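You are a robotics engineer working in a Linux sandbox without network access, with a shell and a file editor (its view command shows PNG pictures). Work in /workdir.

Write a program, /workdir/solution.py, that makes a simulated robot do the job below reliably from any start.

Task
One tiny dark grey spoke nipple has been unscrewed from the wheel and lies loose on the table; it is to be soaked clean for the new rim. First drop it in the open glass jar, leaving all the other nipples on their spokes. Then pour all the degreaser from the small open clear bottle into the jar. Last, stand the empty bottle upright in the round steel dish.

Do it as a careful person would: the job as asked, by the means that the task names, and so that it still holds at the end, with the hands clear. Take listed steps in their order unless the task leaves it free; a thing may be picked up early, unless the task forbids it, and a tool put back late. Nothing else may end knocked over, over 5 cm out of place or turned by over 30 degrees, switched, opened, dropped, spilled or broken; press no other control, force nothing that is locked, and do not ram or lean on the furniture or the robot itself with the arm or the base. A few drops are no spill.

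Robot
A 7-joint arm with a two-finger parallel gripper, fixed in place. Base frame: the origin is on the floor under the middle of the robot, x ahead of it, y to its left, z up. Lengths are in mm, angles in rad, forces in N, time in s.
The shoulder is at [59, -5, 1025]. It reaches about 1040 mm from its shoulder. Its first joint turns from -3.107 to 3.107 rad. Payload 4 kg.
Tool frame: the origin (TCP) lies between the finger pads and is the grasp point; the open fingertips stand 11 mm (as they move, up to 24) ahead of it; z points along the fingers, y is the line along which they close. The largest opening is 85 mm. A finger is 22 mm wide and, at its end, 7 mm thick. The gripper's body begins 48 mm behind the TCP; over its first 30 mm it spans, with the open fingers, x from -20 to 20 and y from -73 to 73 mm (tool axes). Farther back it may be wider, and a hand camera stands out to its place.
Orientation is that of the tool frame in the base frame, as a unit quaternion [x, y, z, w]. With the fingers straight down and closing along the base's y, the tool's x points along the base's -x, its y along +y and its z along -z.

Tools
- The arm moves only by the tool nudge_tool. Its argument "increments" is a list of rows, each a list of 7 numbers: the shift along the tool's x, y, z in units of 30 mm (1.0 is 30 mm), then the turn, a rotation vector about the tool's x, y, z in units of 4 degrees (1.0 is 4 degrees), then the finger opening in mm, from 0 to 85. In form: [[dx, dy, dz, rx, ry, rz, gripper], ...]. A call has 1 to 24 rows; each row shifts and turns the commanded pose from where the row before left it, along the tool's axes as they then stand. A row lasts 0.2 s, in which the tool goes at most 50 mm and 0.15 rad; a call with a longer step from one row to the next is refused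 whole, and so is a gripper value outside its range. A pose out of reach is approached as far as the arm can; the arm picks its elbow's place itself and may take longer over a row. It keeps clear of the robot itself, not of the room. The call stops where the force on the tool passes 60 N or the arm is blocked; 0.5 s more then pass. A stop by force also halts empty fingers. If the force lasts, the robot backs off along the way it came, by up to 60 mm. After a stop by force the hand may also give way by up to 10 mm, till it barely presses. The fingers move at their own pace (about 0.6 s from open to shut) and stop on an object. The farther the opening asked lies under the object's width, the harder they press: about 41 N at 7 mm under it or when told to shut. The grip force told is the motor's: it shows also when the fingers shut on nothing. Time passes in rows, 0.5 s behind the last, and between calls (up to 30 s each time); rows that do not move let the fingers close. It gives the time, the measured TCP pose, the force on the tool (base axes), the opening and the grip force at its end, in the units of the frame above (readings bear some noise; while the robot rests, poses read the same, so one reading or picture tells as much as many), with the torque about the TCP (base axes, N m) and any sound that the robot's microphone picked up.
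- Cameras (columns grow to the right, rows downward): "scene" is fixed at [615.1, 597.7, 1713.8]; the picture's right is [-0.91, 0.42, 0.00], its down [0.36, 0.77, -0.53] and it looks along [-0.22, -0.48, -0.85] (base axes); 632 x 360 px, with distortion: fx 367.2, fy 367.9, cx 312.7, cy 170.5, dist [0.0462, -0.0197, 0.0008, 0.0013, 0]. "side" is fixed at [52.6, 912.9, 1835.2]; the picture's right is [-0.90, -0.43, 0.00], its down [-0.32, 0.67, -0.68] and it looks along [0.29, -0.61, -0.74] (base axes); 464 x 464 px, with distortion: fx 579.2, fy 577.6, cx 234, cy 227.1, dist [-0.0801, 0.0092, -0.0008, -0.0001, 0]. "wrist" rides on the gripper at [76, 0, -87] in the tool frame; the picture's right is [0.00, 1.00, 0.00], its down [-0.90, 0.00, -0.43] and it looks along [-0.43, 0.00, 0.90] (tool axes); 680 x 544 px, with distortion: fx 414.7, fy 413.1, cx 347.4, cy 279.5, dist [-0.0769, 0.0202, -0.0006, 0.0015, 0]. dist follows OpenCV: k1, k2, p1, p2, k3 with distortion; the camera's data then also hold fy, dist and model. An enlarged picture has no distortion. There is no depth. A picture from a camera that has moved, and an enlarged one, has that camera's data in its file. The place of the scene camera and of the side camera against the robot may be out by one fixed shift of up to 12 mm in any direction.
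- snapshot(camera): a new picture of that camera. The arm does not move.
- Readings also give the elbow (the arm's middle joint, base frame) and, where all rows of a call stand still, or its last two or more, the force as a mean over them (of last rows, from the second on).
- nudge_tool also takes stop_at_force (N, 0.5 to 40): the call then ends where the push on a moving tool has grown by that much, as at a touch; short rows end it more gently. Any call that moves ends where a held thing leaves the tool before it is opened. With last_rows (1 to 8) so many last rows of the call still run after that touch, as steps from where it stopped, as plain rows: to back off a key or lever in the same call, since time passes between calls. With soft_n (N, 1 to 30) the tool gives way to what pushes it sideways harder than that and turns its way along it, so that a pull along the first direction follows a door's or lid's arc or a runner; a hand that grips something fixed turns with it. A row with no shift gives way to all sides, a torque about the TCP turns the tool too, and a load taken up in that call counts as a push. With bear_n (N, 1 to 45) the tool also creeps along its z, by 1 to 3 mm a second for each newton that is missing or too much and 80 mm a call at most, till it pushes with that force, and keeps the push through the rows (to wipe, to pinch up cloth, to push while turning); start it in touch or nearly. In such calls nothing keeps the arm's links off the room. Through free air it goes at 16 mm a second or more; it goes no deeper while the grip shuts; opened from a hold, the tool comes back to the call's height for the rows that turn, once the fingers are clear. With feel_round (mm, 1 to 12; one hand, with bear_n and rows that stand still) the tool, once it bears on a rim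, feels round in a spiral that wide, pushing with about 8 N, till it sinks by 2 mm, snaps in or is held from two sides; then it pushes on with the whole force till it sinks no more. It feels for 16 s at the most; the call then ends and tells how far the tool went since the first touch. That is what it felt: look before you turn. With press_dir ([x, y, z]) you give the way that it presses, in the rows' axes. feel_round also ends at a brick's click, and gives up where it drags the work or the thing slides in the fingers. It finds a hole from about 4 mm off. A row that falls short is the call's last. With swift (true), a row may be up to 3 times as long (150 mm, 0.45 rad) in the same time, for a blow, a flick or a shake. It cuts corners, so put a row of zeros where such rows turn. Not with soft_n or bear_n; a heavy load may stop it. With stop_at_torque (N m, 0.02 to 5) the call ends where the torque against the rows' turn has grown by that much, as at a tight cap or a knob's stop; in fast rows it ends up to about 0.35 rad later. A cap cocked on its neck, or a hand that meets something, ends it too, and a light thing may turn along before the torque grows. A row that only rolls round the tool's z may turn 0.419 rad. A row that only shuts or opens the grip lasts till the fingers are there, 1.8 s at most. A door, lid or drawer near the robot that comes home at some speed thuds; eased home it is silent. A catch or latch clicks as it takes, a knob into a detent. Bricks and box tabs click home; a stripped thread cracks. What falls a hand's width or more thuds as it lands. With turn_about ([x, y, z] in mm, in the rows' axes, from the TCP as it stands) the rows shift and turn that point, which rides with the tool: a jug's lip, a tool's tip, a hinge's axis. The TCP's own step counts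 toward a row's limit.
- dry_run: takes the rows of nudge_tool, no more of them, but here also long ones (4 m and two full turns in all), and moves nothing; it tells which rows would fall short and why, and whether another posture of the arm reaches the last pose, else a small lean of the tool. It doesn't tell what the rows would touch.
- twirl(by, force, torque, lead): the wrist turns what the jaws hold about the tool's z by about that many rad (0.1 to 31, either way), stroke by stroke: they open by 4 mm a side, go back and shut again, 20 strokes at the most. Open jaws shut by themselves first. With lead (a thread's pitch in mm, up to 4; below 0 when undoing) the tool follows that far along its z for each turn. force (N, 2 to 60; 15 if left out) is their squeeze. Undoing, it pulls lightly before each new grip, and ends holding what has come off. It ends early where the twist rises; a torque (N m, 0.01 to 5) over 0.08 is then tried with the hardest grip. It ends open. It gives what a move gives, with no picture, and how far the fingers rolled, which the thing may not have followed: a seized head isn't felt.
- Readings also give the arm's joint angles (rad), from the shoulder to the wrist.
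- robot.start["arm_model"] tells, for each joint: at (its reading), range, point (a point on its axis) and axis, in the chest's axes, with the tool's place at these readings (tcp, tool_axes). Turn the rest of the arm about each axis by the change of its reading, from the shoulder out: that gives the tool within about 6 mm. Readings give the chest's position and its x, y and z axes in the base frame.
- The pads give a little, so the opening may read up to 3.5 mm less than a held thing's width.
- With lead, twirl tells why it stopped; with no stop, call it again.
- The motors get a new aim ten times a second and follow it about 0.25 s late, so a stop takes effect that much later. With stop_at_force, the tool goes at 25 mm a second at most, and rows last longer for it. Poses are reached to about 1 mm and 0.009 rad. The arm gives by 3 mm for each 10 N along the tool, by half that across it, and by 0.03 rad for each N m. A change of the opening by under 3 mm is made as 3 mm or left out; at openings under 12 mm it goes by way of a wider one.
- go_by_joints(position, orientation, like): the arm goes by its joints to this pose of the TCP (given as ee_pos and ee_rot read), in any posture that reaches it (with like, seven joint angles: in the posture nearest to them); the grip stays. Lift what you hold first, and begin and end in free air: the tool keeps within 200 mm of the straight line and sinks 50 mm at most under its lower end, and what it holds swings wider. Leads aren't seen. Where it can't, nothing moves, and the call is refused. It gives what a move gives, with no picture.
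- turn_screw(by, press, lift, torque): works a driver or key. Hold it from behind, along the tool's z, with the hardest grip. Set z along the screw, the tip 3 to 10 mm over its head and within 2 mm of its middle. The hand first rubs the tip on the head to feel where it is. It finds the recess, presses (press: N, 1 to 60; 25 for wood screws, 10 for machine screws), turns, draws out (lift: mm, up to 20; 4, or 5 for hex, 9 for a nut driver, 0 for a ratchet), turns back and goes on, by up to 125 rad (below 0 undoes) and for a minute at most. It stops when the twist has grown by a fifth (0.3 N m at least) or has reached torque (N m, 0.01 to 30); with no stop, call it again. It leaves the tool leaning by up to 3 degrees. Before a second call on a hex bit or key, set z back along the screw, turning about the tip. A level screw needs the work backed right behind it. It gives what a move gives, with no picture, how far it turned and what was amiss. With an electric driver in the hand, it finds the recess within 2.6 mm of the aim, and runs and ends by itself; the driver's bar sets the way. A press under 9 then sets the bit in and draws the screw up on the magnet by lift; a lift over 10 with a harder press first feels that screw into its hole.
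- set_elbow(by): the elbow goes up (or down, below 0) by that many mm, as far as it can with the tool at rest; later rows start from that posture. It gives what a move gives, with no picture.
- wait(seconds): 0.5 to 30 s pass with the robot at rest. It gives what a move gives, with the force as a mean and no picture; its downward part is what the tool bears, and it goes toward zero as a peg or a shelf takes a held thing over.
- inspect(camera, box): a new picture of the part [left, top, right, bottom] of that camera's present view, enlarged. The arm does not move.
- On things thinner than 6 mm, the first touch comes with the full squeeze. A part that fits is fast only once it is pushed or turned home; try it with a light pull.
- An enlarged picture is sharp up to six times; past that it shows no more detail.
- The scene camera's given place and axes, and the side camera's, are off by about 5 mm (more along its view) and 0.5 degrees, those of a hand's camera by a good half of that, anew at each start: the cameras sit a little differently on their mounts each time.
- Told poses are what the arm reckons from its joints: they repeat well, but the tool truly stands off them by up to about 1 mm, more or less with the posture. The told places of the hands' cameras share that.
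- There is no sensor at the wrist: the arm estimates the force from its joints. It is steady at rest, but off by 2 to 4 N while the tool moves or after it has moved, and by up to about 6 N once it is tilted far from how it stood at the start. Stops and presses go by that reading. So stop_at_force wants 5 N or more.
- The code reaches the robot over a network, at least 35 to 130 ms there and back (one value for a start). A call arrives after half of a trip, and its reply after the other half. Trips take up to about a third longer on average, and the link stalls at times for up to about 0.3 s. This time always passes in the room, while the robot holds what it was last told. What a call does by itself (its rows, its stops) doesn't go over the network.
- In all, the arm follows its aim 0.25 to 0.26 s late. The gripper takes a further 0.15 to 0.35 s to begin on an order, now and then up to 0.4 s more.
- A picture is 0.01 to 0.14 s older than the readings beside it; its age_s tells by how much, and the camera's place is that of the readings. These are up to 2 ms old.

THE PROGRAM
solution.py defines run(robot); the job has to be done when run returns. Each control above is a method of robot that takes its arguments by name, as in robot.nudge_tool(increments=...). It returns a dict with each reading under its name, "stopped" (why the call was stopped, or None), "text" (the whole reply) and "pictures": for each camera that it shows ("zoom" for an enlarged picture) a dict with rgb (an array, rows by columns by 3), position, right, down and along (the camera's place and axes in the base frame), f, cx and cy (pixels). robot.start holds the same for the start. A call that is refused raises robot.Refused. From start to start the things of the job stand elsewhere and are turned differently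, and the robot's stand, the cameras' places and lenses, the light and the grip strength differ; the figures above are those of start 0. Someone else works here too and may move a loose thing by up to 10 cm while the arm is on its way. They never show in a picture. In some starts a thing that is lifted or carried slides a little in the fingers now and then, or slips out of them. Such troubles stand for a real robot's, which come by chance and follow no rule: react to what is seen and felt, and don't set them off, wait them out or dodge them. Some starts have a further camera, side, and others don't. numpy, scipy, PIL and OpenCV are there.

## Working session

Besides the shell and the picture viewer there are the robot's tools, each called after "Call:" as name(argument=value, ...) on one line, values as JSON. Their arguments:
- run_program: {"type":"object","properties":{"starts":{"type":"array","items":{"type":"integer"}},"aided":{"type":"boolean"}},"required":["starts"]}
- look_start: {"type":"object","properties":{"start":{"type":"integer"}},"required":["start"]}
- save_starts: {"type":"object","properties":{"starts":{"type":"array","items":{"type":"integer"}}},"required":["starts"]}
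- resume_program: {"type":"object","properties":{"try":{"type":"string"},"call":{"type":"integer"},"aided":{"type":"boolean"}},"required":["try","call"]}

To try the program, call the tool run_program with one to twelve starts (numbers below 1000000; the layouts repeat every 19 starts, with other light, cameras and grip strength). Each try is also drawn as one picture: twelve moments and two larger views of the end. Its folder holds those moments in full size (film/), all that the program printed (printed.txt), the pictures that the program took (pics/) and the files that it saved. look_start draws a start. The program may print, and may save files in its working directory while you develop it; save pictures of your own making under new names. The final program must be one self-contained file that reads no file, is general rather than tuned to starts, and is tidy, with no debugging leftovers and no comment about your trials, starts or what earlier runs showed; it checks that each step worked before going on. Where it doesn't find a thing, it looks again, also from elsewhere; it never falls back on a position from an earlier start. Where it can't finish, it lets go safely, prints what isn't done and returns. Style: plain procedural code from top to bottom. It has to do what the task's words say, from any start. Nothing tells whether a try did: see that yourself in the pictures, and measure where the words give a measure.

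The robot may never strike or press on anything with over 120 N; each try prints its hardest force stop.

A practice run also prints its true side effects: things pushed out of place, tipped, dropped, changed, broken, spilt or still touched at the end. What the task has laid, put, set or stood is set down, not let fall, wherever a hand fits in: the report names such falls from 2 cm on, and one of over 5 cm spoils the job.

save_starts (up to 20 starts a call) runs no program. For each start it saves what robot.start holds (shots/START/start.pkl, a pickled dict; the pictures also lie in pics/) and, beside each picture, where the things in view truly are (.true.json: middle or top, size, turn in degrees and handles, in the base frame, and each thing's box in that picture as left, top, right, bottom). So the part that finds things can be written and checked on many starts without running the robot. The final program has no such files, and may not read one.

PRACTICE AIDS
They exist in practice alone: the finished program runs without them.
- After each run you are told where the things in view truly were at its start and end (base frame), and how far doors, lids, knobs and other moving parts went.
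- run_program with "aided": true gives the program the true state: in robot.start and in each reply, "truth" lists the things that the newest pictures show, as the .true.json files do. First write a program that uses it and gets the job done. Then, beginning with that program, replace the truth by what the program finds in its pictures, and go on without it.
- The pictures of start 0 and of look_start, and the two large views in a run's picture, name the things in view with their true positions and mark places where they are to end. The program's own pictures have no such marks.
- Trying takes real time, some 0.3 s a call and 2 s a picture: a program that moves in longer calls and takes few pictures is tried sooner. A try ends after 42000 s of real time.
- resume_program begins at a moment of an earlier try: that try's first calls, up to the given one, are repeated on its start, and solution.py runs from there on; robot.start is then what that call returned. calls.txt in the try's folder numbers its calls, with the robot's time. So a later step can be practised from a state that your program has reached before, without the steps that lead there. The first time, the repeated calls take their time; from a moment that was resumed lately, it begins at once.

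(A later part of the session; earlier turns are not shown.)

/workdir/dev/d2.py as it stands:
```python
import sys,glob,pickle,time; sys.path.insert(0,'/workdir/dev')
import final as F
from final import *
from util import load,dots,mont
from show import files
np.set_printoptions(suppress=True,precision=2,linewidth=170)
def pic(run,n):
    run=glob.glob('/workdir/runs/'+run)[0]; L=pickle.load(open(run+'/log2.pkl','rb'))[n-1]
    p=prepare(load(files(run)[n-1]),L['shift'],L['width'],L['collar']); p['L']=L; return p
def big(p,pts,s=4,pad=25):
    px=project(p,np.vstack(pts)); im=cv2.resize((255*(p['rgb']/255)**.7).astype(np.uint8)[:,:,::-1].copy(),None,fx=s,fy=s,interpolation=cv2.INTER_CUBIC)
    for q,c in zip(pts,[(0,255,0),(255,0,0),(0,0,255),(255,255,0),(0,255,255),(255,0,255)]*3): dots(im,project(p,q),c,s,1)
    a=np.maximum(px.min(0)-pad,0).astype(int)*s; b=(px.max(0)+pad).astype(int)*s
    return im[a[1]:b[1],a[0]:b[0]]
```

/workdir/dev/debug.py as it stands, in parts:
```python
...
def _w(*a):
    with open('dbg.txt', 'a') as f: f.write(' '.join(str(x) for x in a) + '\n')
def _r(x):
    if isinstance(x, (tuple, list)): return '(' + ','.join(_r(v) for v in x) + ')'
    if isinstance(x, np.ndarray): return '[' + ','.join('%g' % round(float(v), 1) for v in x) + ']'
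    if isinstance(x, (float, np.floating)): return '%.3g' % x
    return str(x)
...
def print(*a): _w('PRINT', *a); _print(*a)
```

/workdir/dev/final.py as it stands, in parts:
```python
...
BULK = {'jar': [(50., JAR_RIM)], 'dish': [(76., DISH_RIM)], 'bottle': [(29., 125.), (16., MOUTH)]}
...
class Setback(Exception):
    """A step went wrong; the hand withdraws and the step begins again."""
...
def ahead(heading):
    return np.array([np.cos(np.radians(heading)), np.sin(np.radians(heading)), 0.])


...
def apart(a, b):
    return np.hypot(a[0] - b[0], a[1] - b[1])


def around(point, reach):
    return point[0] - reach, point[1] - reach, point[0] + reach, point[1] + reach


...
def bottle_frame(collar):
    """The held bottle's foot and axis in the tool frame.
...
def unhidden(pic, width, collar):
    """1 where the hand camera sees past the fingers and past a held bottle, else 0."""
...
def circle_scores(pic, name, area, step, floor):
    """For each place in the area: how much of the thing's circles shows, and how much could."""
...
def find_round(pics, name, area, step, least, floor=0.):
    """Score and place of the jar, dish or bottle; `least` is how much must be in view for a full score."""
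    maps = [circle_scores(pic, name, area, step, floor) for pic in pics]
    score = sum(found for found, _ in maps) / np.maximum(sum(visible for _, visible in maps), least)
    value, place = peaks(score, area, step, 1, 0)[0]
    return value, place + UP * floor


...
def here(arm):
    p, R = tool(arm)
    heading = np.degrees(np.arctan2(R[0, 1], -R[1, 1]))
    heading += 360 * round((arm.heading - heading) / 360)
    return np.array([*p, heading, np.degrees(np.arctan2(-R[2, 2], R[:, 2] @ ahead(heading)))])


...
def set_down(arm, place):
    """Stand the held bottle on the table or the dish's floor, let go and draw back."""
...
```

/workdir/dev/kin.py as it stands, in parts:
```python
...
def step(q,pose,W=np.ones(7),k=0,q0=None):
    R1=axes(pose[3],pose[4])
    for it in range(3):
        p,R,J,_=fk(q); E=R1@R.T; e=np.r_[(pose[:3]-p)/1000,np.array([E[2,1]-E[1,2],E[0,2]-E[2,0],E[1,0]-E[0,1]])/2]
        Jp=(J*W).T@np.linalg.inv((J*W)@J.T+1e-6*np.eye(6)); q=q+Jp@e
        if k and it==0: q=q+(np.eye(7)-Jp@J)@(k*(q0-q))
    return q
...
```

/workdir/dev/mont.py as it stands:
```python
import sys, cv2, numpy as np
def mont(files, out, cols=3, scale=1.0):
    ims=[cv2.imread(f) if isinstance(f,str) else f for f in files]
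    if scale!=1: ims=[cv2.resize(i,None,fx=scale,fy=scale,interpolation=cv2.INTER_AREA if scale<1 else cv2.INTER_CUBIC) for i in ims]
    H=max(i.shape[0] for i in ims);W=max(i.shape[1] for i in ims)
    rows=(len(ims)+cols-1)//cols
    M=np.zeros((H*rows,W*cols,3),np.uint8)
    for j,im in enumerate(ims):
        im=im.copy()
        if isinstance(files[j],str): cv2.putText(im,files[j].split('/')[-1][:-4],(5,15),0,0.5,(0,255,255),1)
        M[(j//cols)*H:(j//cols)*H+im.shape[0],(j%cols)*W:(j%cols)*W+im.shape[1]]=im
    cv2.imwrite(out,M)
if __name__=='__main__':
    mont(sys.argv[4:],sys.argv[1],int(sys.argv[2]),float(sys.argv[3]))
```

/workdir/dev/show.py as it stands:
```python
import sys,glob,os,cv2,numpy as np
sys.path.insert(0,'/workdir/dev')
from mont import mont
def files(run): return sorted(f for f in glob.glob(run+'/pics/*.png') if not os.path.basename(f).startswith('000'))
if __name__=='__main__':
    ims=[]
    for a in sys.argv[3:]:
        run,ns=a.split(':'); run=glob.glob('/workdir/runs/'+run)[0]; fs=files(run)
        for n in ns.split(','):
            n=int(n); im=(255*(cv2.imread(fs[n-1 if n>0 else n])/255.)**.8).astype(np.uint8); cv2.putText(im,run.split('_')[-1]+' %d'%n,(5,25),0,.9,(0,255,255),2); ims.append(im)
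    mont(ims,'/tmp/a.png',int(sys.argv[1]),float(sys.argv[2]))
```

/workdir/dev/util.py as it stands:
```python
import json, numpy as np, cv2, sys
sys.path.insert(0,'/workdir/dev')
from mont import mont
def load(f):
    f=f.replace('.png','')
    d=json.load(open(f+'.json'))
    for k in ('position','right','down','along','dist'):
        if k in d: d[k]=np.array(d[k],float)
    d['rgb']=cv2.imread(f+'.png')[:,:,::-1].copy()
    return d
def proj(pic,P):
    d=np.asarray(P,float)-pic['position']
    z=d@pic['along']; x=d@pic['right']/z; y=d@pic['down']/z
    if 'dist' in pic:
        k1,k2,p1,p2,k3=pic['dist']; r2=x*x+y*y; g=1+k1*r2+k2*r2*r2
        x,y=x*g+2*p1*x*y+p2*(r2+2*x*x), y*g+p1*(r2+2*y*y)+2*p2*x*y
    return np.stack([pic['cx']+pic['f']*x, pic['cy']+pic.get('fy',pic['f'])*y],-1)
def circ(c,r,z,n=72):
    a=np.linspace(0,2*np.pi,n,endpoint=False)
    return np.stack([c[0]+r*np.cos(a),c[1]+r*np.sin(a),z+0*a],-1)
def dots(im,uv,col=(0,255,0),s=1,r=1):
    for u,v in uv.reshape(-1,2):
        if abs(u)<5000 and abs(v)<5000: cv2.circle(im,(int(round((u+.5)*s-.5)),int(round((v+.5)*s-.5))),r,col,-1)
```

```bash
cd /workdir; cat > dev/hook_move.py <<'E'

# ---- dev hook: corrupted places and forced setbacks
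ATTEMPTS = 12
_rng = np.random.default_rng()
_cnt = {}
def _nth(key):
    _cnt[key] = _cnt.get(key, 0) + 1
    return _cnt[key]
def _off(arm, name, p, d):
    best = None
    for a in _rng.permutation(36) * 10:
        q = p + ahead(a) * d
        g = min(apart(q, arm.places[o]) for o in BULK if o != name and o in arm.places)
        ok = 390 < q[0] < 660
        sc = min(g, 170) - (0 if ok else 500)
        if best is None or sc > best[0]: best = sc, q
    _w('BUMP', name, _r(p), _r(best[1])); return best[1]
def _bump(arm, name, d): arm.places[name] = _off(arm, name, arm.places[name], d)
_ft0 = find_things
def find_things(arm):
    _ft0(arm); arm.specks[0] = _off(arm, 'nipple', arm.specks[0], 70)
    for n in BULK: 
        if n != 'jar': _bump(arm, n, 90)
_tn = take_nipple
def take_nipple(arm):
    if _nth('tn') == 1: _bump(arm, 'nipple', 60)
    _tn(arm)
_loc = locate
def locate(arm, name):
    n = _nth((name, arm.holding, _step[0]))
    if name == 'jar' and arm.holding == 'bottle' and n == 1: _bump(arm, name, 90)
    if name == 'dish' and arm.holding == 'bottle' and n == 1: _bump(arm, name, 90)
    pic = _loc(arm, name)
    if name == 'jar' and arm.holding == 'nipple' and n == 1: _bump(arm, name, 80)
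    if name == 'bottle' and _step[0] == 'pour_degreaser' and n <= 2: _bump(arm, name, (0, 80, 25)[n])
    if name == 'jar' and arm.holding == 'bottle' and n == 2: _bump(arm, name, 70)
    if name == 'dish' and arm.holding == 'bottle' and n <= 3: _bump(arm, name, (0, 95, 55, 28)[n])
    return pic
_rpg = renew_poor_grip
def renew_poor_grip(arm):
    if _nth('rpg') == 3:
        set_down(arm, arm.home); raise Setback('FORCED slide')
    _rpg(arm)
_wp = watch_pour
def watch_pour(arm):
    pic = _wp(arm); tilt = here(arm)[4] - arm.collar[3]
    if tilt > 85 and _nth('wp') == 1: raise Setback('FORCED abort')
    return pic
_step = [None]; _per = persist
def persist(arm, step, attempts):
    _step[0] = step.__name__
    return _per(arm, step, attempts)
E
cat dev/final.py dev/debug.py dev/hook_move.py > solution.py; echo ok
```

```text
ok
```

Call:
run_program(starts=[61,62,63,64])

```text
start 61: the program ran to its end; ended at 540 s after 347 calls; force stops 0; side effects: degreaser bottle tipped; picture: runs/018_start61/film.png
truly, at the start (base frame, mm): spoke nipple middle [558.0, 174.0, 757.0], turned -11.0 degrees; glass jar middle [477.0, -3.0, 801.0], turned -84.0 degrees; bottle of degreaser middle [422.0, -238.0, 829.0], turned -63.0 degrees; nipple dish top [422.0, 265.0, 764.0], turned -61.0 degrees
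truly, at the end (base frame, mm): spoke nipple middle [478.0, -4.0, 761.0], turned -28.0 degrees; glass jar middle [477.0, -3.0, 801.0], turned -84.0 degrees; bottle of degreaser middle [637.0, 291.0, 779.0], turned 48.0 degrees; nipple dish top [420.0, 265.0, 764.0], turned -61.0 degrees; spoke nipple middle [739.0, 421.0, 843.0], turned 47.0 degrees; spoke nipple middle [724.0, 256.0, 878.0], turned 32.0 degrees; steel parts dish middle [420.0, 265.0, 771.0], turned -61.0 degrees; spoke 2 anticlockwise of the valve hole middle [777.0, 333.0, 862.0], turned to -0.0 degrees (shut 0.0, open 25.0); spoke nipple middle [762.0, 445.0, 831.0], turned 22.0 degrees; spoke 4 anticlockwise of the valve hole middle [778.0, 317.0, 867.0], turned to -0.0 degrees (shut 0.0, open 25.0); spoke 3 anticlockwise of the valve hole middle [771.0, 308.0, 842.0], turned to -0.0 degrees (shut 0.0, open 25.0); spoke 5 anticlockwise of the valve hole middle [774.0, 292.0, 842.0], turned to 0.0 degrees (shut 0.0, open 25.0); spoke 1 anticlockwise of the valve hole middle [783.0, 369.0, 825.0], turned to -0.0 degrees (shut 0.0, open 25.0); spoke 28 anticlockwise of the valve hole middle [803.0, 389.0, 846.0], turned to -0.0 degrees (shut 0.0, open 25.0); spoke 27 anticlockwise of the valve hole middle [793.0, 382.0, 822.0], turned to -0.0 degrees (shut 0.0, open 25.0); spoke nipple middle [791.0, 463.0, 819.0], turned 44.0 degrees
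truly, parts that move: spoke 6 anticlockwise of the valve hole turns from 0 (shut) to 25 (open) degrees: -0 at the start, -0 to -0 on the way, -0 at the end; spoke 8 anticlockwise of the valve hole turns from 0 (shut) to 25 (open) degrees: 0 at the start, 0 to 0 on the way, 0 at the end; spoke 4 anticlockwise of the valve hole turns from 0 (shut) to 25 (open) degrees: -0 at the start, -0 to -0 on the way, -0 at the end; spoke 2 anticlockwise of the valve hole turns from 0 (shut) to 25 (open) degrees: -0 at the start, -0 to -0 on the way, -0 at the end; spoke 10 anticlockwise of the valve hole turns from 0 (shut) to 25 (open) degrees: 0 at the start, 0 to 0 on the way, 0 at the end; spoke 12 anticlockwise of the valve hole turns from 0 (shut) to 25 (open) degrees: 0 at the start, 0 to 0 on the way, 0 at the end; spoke 28 anticlockwise of the valve hole turns from 0 (shut) to 25 (open) degrees: -0 at the start, -0 to -0 on the way, -0 at the end; spoke 27 anticlockwise of the valve hole turns from 0 (shut) to 25 (open) degrees: -0 at the start, -0 to -0 on the way, -0 at the end
put nipple in jar: the nipple is not as it was
put nipple in jar: the jar is not where it was
pour degreaser: the bottle is not where it was
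pour degreaser: the bottle is not where it was
pour degreaser: FORCED slide
pour degreaser: the jar is not where it was
pour degreaser: FORCED abort
stand bottle in dish: the bottle did not come to stand as it should
stand bottle in dish: the bottle was not found
stand bottle in dish: the bottle was not found
stand bottle in dish: the bottle was not found
stand bottle in dish: the bottle was not found
stand bottle in dish: the bottle was not found
stand bottle in dish: the bottle was not found
stand bottle in dish: the bottle was not found
stand bottle in dish: the bottle was not found
stand bottle in dish: the bottle was not found
stand bottle in dish: the bottle was not found
stand bottle in dish: the bottle was not found
Not done: stand the bottle in the dish

start 62: the program ran to its end; ended at 534 s after 304 calls; force stops 0; side effects: none; picture: runs/018_start62/film.png
truly, at the start (base frame, mm): spoke nipple middle [397.0, 133.0, 757.0], turned -128.0 degrees; glass jar middle [508.0, 105.0, 801.0], turned -59.0 degrees; bottle of degreaser middle [632.0, -160.0, 829.0], turned -29.0 degrees; nipple dish top [480.0, 424.0, 764.0], turned -8.0 degrees
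truly, at the end (base frame, mm): spoke nipple middle [507.0, 104.0, 761.0], turned 124.0 degrees; glass jar middle [508.0, 105.0, 801.0], turned -59.0 degrees; bottle of degreaser middle [512.0, 423.0, 843.0], turned 24.0 degrees; nipple dish top [481.0, 426.0, 764.0], turned -5.0 degrees; steel parts dish middle [481.0, 426.0, 771.0], turned -5.0 degrees; spoke 4 anticlockwise of the valve hole middle [778.0, 367.0, 867.0], turned to -0.0 degrees (shut 0.0, open 25.0); spoke 2 anticlockwise of the valve hole middle [777.0, 383.0, 862.0], turned to -0.0 degrees (shut 0.0, open 25.0); spoke 3 anticlockwise of the valve hole middle [771.0, 358.0, 842.0], turned to -0.0 degrees (shut 0.0, open 25.0); spoke 5 anticlockwise of the valve hole middle [774.0, 342.0, 842.0], turned to 0.0 degrees (shut 0.0, open 25.0); spoke 6 anticlockwise of the valve hole middle [805.0, 309.0, 867.0], turned to -0.0 degrees (shut 0.0, open 25.0); spoke 28 anticlockwise of the valve hole middle [803.0, 439.0, 846.0], turned to -0.0 degrees (shut 0.0, open 25.0); spoke 27 anticlockwise of the valve hole middle [793.0, 432.0, 822.0], turned to -0.0 degrees (shut 0.0, open 25.0); spoke 8 anticlockwise of the valve hole middle [818.0, 299.0, 868.0], turned to 0.0 degrees (shut 0.0, open 25.0); spoke 26 anticlockwise of the valve hole middle [814.0, 448.0, 838.0], turned to -0.0 degrees (shut 0.0, open 25.0); spoke 7 anticlockwise of the valve hole middle [814.0, 292.0, 842.0], turned to 0.0 degrees (shut 0.0, open 25.0); spoke 9 anticlockwise of the valve hole middle [828.0, 284.0, 836.0], turned to 0.0 degrees (shut 0.0, open 25.0)
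truly, parts that move: spoke 6 anticlockwise of the valve hole turns from 0 (shut) to 25 (open) degrees: -0 at the start, -0 to -0 on the way, -0 at the end; spoke 8 anticlockwise of the valve hole turns from 0 (shut) to 25 (open) degrees: 0 at the start, 0 to 0 on the way, 0 at the end; spoke 7 anticlockwise of the valve hole turns from 0 (shut) to 25 (open) degrees: 0 at the start, 0 to 0 on the way, 0 at the end; spoke 5 anticlockwise of the valve hole turns from 0 (shut) to 25 (open) degrees: 0 at the start, 0 to 0 on the way, 0 at the end; spoke 4 anticlockwise of the valve hole turns from 0 (shut) to 25 (open) degrees: -0 at the start, -0 to -0 on the way, -0 at the end; spoke 9 anticlockwise of the valve hole turns from 0 (shut) to 25 (open) degrees: 0 at the start, 0 to 0 on the way, 0 at the end; spoke 3 anticlockwise of the valve hole turns from 0 (shut) to 25 (open) degrees: -0 at the start, -0 to -0 on the way, -0 at the end; spoke 2 anticlockwise of the valve hole turns from 0 (shut) to 25 (open) degrees: -0 at the start, -0 to -0 on the way, -0 at the end
put nipple in jar: the nipple is not as it was
put nipple in jar: the jar is not where it was
pour degreaser: the bottle is not where it was
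pour degreaser: the bottle is not where it was
pour degreaser: FORCED slide
pour degreaser: the bottle is not in the fingers
pour degreaser: the jar is not where it was
pour degreaser: FORCED abort
pour degreaser: the jar is not under the lip
pour degreaser: the bottle slid in the fingers
stand bottle in dish: the bottle did not come to stand as it should
stand bottle in dish: the bottle did not come to stand as it should
Done: the nipple soaks in the jar and the empty bottle stands in the dish.

start 63: the program ran to its end; ended at 397 s after 223 calls; force stops 0; side effects: none; picture: runs/018_start63/film.png
truly, at the start (base frame, mm): spoke nipple middle [594.0, 21.0, 757.0], turned -98.0 degrees; glass jar middle [582.0, 168.0, 801.0], turned -110.0 degrees; bottle of degreaser middle [432.0, -225.0, 829.0], turned 4.0 degrees; nipple dish top [522.0, 640.0, 764.0], turned 29.0 degrees; spoke nipple middle [763.0, 340.0, 875.0], turned 37.0 degrees
truly, at the end (base frame, mm): spoke nipple middle [583.0, 167.0, 761.0], turned -52.0 degrees; glass jar middle [582.0, 168.0, 801.0], turned -110.0 degrees; bottle of degreaser middle [535.0, 622.0, 843.0], turned 10.0 degrees; nipple dish top [520.0, 640.0, 764.0], turned 32.0 degrees; steel parts dish middle [520.0, 640.0, 771.0], turned 32.0 degrees; spoke nipple middle [771.0, 442.0, 853.0], turned 23.0 degrees; spoke nipple middle [841.0, 513.0, 819.0], turned 44.0 degrees; spoke 2 anticlockwise of the valve hole middle [827.0, 383.0, 862.0], turned to -0.0 degrees (shut 0.0, open 25.0); spoke 28 anticlockwise of the valve hole middle [853.0, 439.0, 846.0], turned to -0.0 degrees (shut 0.0, open 25.0); spoke 27 anticlockwise of the valve hole middle [843.0, 432.0, 822.0], turned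 to -0.0 degrees (shut 0.0, open 25.0); spoke 26 anticlockwise of the valve hole middle [864.0, 448.0, 838.0], turned to -0.0 degrees (shut 0.0, open 25.0); spoke nipple middle [873.0, 523.0, 807.0], turned 19.0 degrees; spoke 6 anticlockwise of the valve hole middle [855.0, 309.0, 867.0], turned to -0.0 degrees (shut 0.0, open 25.0)
truly, parts that move: spoke 4 anticlockwise of the valve hole turns from 0 (shut) to 25 (open) degrees: -0 at the start, -0 to -0 on the way, -0 at the end; spoke 2 anticlockwise of the valve hole turns from 0 (shut) to 25 (open) degrees: -0 at the start, -0 to -0 on the way, -0 at the end; spoke 6 anticlockwise of the valve hole turns from 0 (shut) to 25 (open) degrees: -0 at the start, -0 to -0 on the way, -0 at the end; spoke 8 anticlockwise of the valve hole turns from 0 (shut) to 25 (open) degrees: 0 at the start, 0 to 0 on the way, 0 at the end; spoke 7 anticlockwise of the valve hole turns from 0 (shut) to 25 (open) degrees: 0 at the start, 0 to 0 on the way, 0 at the end; spoke 28 anticlockwise of the valve hole turns from 0 (shut) to 25 (open) degrees: -0 at the start, -0 to -0 on the way, -0 at the end; spoke 9 anticlockwise of the valve hole turns from 0 (shut) to 25 (open) degrees: 0 at the start, 0 to 0 on the way, 0 at the end; spoke 26 anticlockwise of the valve hole turns from 0 (shut) to 25 (open) degrees: -0 at the start, -0 to -0 on the way, -0 at the end
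put nipple in jar: the nipple is not as it was
put nipple in jar: the jar is not where it was
pour degreaser: the bottle is not where it was
pour degreaser: the bottle is not where it was
pour degreaser: FORCED slide
pour degreaser: the jar is not where it was
pour degreaser: FORCED abort
stand bottle in dish: the bottle did not come to stand as it should
Done: the nipple soaks in the jar and the empty bottle stands in the dish.

start 64: the program ran to its end; ended at 415 s after 255 calls; force stops 0; side effects: none; picture: runs/018_start64/film.png
truly, at the start (base frame, mm): spoke nipple middle [433.0, 283.0, 757.0], turned -58.0 degrees; glass jar middle [537.0, 134.0, 801.0], turned -9.0 degrees; bottle of degreaser middle [561.0, -8.0, 829.0], turned 113.0 degrees; nipple dish top [427.0, 535.0, 764.0], turned 172.0 degrees
truly, at the end (base frame, mm): spoke nipple middle [551.0, 153.0, 761.0], turned 67.0 degrees; glass jar middle [537.0, 134.0, 801.0], turned -9.0 degrees; bottle of degreaser middle [443.0, 553.0, 843.0], turned 151.0 degrees; nipple dish top [427.0, 535.0, 764.0], turned 172.0 degrees; steel parts dish middle [427.0, 535.0, 771.0], turned 172.0 degrees; spoke 2 anticlockwise of the valve hole middle [777.0, 333.0, 862.0], turned to -0.0 degrees (shut 0.0, open 25.0); spoke 4 anticlockwise of the valve hole middle [778.0, 317.0, 867.0], turned to -0.0 degrees (shut 0.0, open 25.0); spoke 1 anticlockwise of the valve hole middle [783.0, 369.0, 825.0], turned to -0.0 degrees (shut 0.0, open 25.0); spoke 28 anticlockwise of the valve hole middle [803.0, 389.0, 846.0], turned to -0.0 degrees (shut 0.0, open 25.0)
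truly, parts that move: spoke 2 anticlockwise of the valve hole turns from 0 (shut) to 25 (open) degrees: -0 at the start, -0 to -0 on the way, -0 at the end; spoke 4 anticlockwise of the valve hole turns from 0 (shut) to 25 (open) degrees: -0 at the start, -0 to -0 on the way, -0 at the end; spoke 3 anticlockwise of the valve hole turns from 0 (shut) to 25 (open) degrees: -0 at the start, -0 to -0 on the way, -0 at the end; spoke 5 anticlockwise of the valve hole turns from 0 (shut) to 25 (open) degrees: 0 at the start, 0 to 0 on the way, 0 at the end; spoke 6 anticlockwise of the valve hole turns from 0 (shut) to 25 (open) degrees: -0 at the start, -0 to -0 on the way, -0 at the end; spoke 8 anticlockwise of the valve hole turns from 0 (shut) to 25 (open) degrees: 0 at the start, 0 to 0 on the way, 0 at the end; spoke 1 anticlockwise of the valve hole turns from 0 (shut) to 25 (open) degrees: -0 at the start, -0 to -0 on the way, -0 at the end; spoke 28 anticlockwise of the valve hole turns from 0 (shut) to 25 (open) degrees: -0 at the start, -0 to -0 on the way, -0 at the end
put nipple in jar: the nipple is not as it was
put nipple in jar: the jar is not where it was
pour degreaser: the bottle is not where it was
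pour degreaser: the bottle is not where it was
pour degreaser: the bottle slid in the fingers
pour degreaser: FORCED slide
pour degreaser: FORCED abort
pour degreaser: the jar is not where it was
stand bottle in dish: the bottle did not come to stand as it should
stand bottle in dish: the bottle did not come to stand as it should
Done: the nipple soaks in the jar and the empty bottle stands in the dish.
```

```bash
cd /workdir; awk '/FORCED abort/{f=1} f' runs/018_start61/dbg.txt | sed 's/ q \[.*\] w/ w/' | awk '/BUMP dish/{g=1} g' | head -75 | cut -c1-200
```

```text
BUMP dish [420.8,264.2,750] [465.8,342.2,750]
mv [660.5,263.5,1036.1,100.1,54.9] e2.7 t320 w 53.8  
 pic 88 look
  fit_collar (0.912,[42.6,-0.2,-30.8,32])
  round dish (0.762,[421.8,264.2,750])
  round jar (2.85e-20,[350.4,-55,750])
BUMP dish [421.8,264.2,750] [438.2,357.7,750]
  best_heading 118
mv [436.7,360.9,977.1,118.4,32] e1.3 t324 w 53.8  
 pic 89 look
  fit_collar (0.917,[42.8,-0.1,-30.9,33.7])
mv [437.4,359.6,896.8,118.4,33.7] e0.7 t328 w 53.8  
 pic 90 look
  fit_collar (0.909,[42.8,-0.2,-30.9,33.2])
mv [437.3,360,843.7,118.4,33.2] e34.3 t331 w 53.8 True [0.8,0.6,0.2]
 pic 91 look
  fit_collar (0.909,[42.9,-0.1,-31.2,32.5])
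PRINT stand bottle in dish: the bottle did not come to stand as it should
mv [437.8,361,962.5,118.4,33.2] e1.5 t333 w 53.8  
mv [627.4,314.7,1037.9,103.4,60.5] e0.7 t336 w 53.8  
 pic 92 look
  fit_collar (0.945,[36.5,-0.3,-33.9,35.7])
  round dish (0.686,[422.2,264.7,750])
  round jar (5.78e-21,[351.4,27,750])
BUMP dish [422.2,264.7,750] [477.2,264.7,750]
  best_heading 107
mv [475.6,270.7,980.1,107.4,35.7] e1.0 t338 w 53.8  
 pic 93 look
  fit_collar (0.913,[36.9,-0.1,-34.1,34.1])
mv [475.1,272,899.8,107.4,34.1] e0.7 t342 w 53.8  
 pic 94 look
  fit_collar (0.939,[37.3,-0.1,-34.4,35.5])
mv [475.5,270.8,846.2,107.4,35.5] e11.1 t347 w 53.8 True [-0.7,-1,-0.5]
 pic 95 look
  fit_collar (0.9,[37.3,-0.1,-34.3,36])
grip 85 85.0
mv [493.9,212.8,900.2,107.3,35] e0.8 t351 w 85.0  
mv [494.4,212.5,955,107.3,35] e0.8 t352 w 85.0  
mv [454.6,252.9,1044.7,32.7,92] e0.9 t356 w 85.0  
 pic 96 look
  round bottle (0.254,[541.1,224.7,764])
  round bottle (0.264,[414.1,291.7,750])
mv [477.6,273.4,1104.8,77.7,88] e0.7 t359 w 84.6  
 pic 97 look
  round bottle (0.26,[362.1,260.7,764])
  round bottle (0.243,[356.1,255.7,750])
mv [482.8,265.2,1104.8,-12.3,88] e0.3 t363 w 85.0  
 pic 98 look
  round bottle (0.307,[600.1,191.7,764])
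  round bottle (0.326,[364.1,157.7,750])
PRINT stand bottle in dish: the bottle was not found
mv [491.6,416.8,1085,44,68] e0.3 t368 w 85.0  
 pic 99 look
mv [563.3,245.5,1085,26,68] e1.1 t370 w 85.0  
 pic 100 look
mv [588.7,37,1085,4,68] e0.8 t372 w 84.6  
 pic 101 look
mv [564.1,-163.8,1085,-18,68] e1.0 t374 w 85.0  
 pic 102 look
mv [489,-360,1085,-40,68] e1.4 t377 w 85.0  
 pic 103 look
  round jar (0.388,[477.5,-3.8,750])
  round dish (0.499,[421.2,265,750])
  round bottle (0.191,[733.8,406.2,750])
  find_specks ([858,-226,750],[781,125,750],[810,250,750],[706,-420,750])
PRINT stand bottle in dish: the bottle was not found
mv [534.9,-296.8,1085,-32,79] e0.3 t386 w 84.6  
 pic 104 look
mv [581.9,-92,1085,-10,79] e2.2 t388 w 85.0  
 pic 105 look
mv [578.4,110.2,1085,12,79] e1.1 t390 w 85.0  
 pic 106 look
mv [524.3,313.1,1085,34,79] e1.3 t392 w 85.0  
 pic 107 look
mv [429.4,472.8,1085,52,79] e0.9 t395 w 85.0  
```

View /workdir/runs/018_start61/film.png

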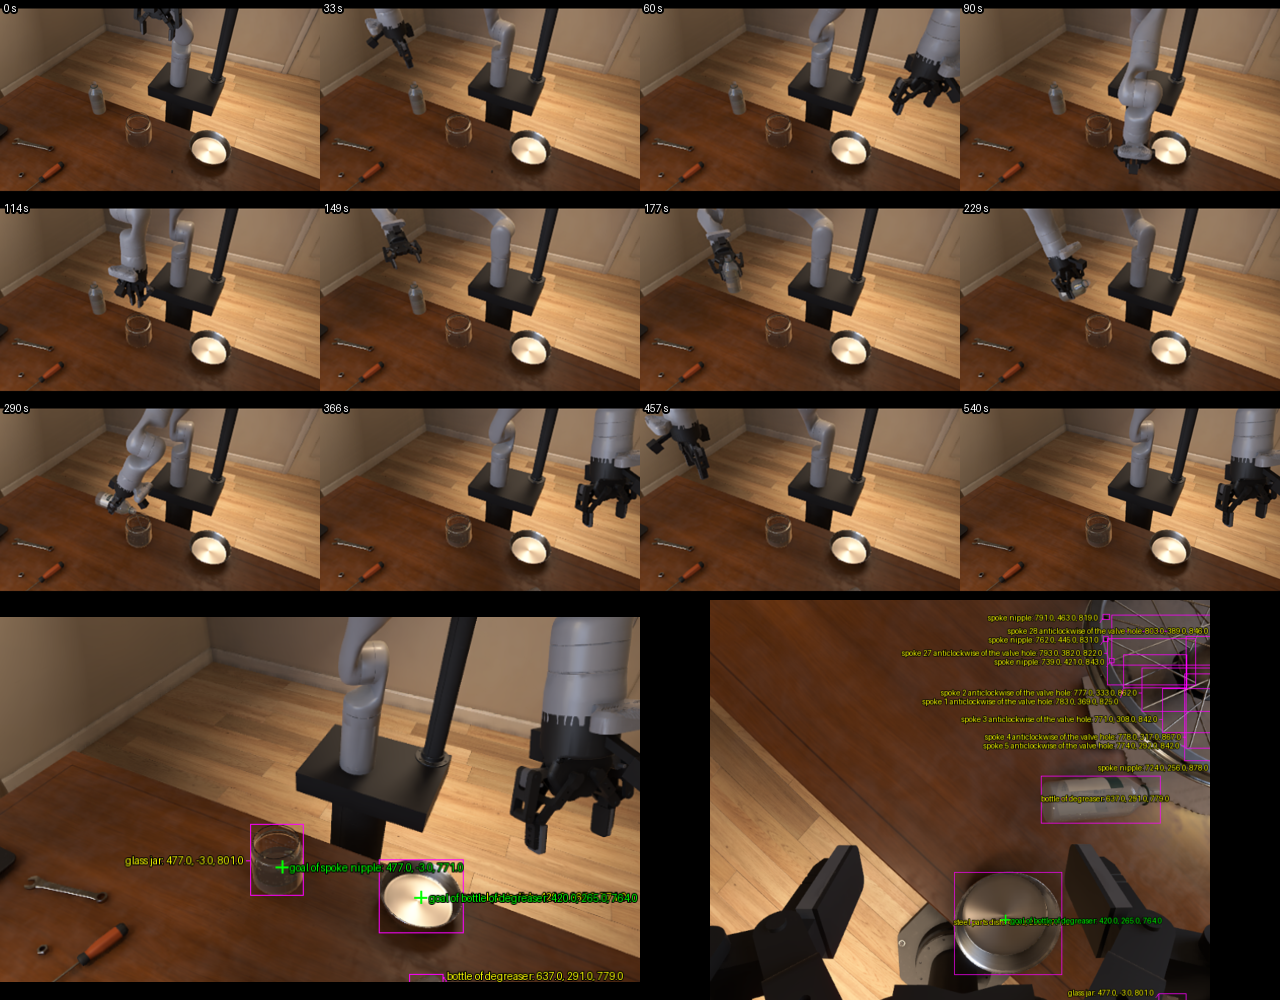

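```bash
cd /workdir; python3 dev/show.py 4 .55 '018_start61:88,89,90,91,92,93,94,95'
```

```text
(no output)
```

View /tmp/a.png

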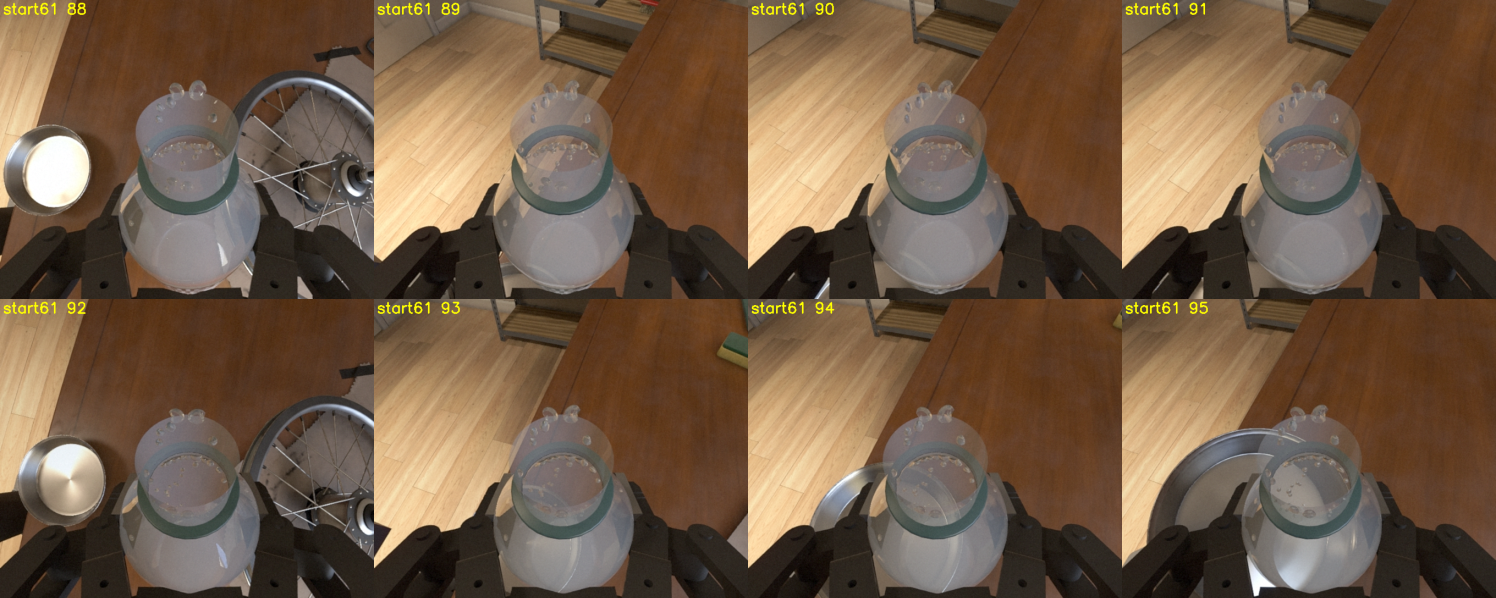

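```bash
cd /workdir; cat > /tmp/t2.py <<'E'
import sys,re,os; sys.path.insert(0,'/workdir/dev')
from d2 import *
ims=[]
for run in sorted(glob.glob('runs/013_*')+glob.glob('runs/018_*')):
    L=open(run+'/dbg.txt').read().split('\n'); last=None
    for i,l in enumerate(L):
        if l.startswith('mv') and ' True ' in l and i+2<len(L) and 'fit_collar' in L[i+2]:
            n=int(L[i+1].split()[1]); p=pic(os.path.basename(run),n)
            col=np.array(eval(re.search(r'\[.*\]',L[i+2]).group(0))); p['free']=unhidden(p,p['L']['width'],col)
            d=p['L']['places']['dish']; foot=p['tool'][0]+p['tool'][1]@bottle_frame(col)[0]
            if apart(foot,d)>60: continue
            f,v=circle_scores(p,'dish',around(d,1),1.,0.)
            r=find_round([p],'dish',around(foot,22),1.,.08); r2=find_round([p],'dish',around(foot,120),1.,.15)
            print(run[5:],n,'col',col,'footz %.0f'%foot[2],'vis %.2f'%v.mean(),'score %.2f'%r[0],'off',(r[1]-foot)[:2],'wide %.2f'%r2[0],(r2[1]-foot)[:2])
            im=(255*(p['rgb']/255.)**.8).astype(np.uint8)[:,:,::-1].copy(); cv2.putText(im,run[-2:]+' %d %.2f'%(n,r[0]),(5,35),0,1.3,(0,255,255),3); ims.append(im)
mont(ims,'/tmp/a.png',6,.37)
E
python3 /tmp/t2.py
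```

```text
013_start20 42 col [ 56.9   0.  -25.   22.4] footz 764 vis 0.00 score 0.15 off [-21.  21.] wide 0.18 [-52.  44.]
013_start21 42 col [ 57.5   0.4 -19.1  25.6] footz 763 vis 0.00 score 0.17 off [-22.  21.] wide 0.21 [-20.  45.]
013_start30 42 col [ 58.3  -0.2 -20.4  22.3] footz 763 vis -0.00 score 0.10 off [-19.  21.] wide 0.26 [-17.  67.]
013_start31 42 col [ 57.7   0.2 -21.2  22.8] footz 763 vis -0.00 score 0.02 off [-6. 20.] wide 0.12 [  4. 100.]
013_start32 42 col [ 46.4  -0.1 -19.7  23.7] footz 764 vis -0.00 score 0.01 off [-12.  21.] wide 0.17 [ 8. 89.]
013_start33 42 col [ 58.    0.  -22.2  22. ] footz 765 vis -0.00 score 0.06 off [-17.  21.] wide 0.20 [-46.  48.]
013_start34 42 col [ 57.3   0.2 -21.8  22.2] footz 764 vis -0.00 score 0.17 off [-22.  21.] wide 0.29 [-55.  30.]
013_start35 42 col [ 51.7   0.1 -25.8  24.5] footz 765 vis -0.00 score 0.04 off [-22.  21.] wide 0.24 [-14.  81.]
013_start36 42 col [ 57.3   0.1 -21.4  24.3] footz 763 vis 0.00 score 0.10 off [-9. 21.] wide 0.22 [-5. 58.]
013_start37 42 col [ 57.6   0.2 -19.5  23.7] footz 763 vis -0.00 score 0.05 off [-19.  21.] wide 0.17 [-32.  82.]
018_start61 91 col [ 42.9  -0.1 -31.2  32.5] footz 790 vis 0.00 score 0.00 off [-22.  21.] wide 0.14 [-53.  34.]
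018_start61 95 col [ 37.3  -0.1 -34.3  36. ] footz 767 vis 0.00 score 0.10 off [-22.  13.] wide 0.74 [-62.   9.]
018_start62 117 col [ 61.3   0.2 -27.   22.6] footz 791 vis 0.00 score 0.00 off [-15.  18.] wide 0.66 [30. 89.]
018_start62 121 col [ 61.4   0.1 -27.4  22.2] footz 771 vis 0.00 score 0.02 off [-22.  22.] wide 0.18 [-57.  50.]
018_start62 125 col [ 58.8   0.1 -28.8  23.1] footz 764 vis -0.00 score 0.19 off [-22.  17.] wide 0.30 [-52.  30.]
018_start63 90 col [ 45.4   0.5 -29.5  31.8] footz 789 vis -0.00 score 0.03 off [-22.  21.] wide 0.63 [72. 61.]
018_start63 94 col [ 42.5   0.5 -30.3  32.2] footz 768 vis 0.00 score 0.16 off [-17.  21.] wide 0.77 [-35.  62.]
018_start64 99 col [ 54.2   0.1 -24.3  24.7] footz 789 vis -0.00 score 0.00 off [ 6. 21.] wide 0.65 [-2. 96.]
018_start64 103 col [ 47.2   0.  -31.8  27.4] footz 792 vis 0.00 score 0.00 off [ 12. -15.] wide 0.16 [-54. 103.]
018_start64 107 col [ 47.4   0.1 -32.1  26.4] footz 764 vis -0.00 score 0.03 off [-21.  21.] wide 0.14 [-32.  47.]
```

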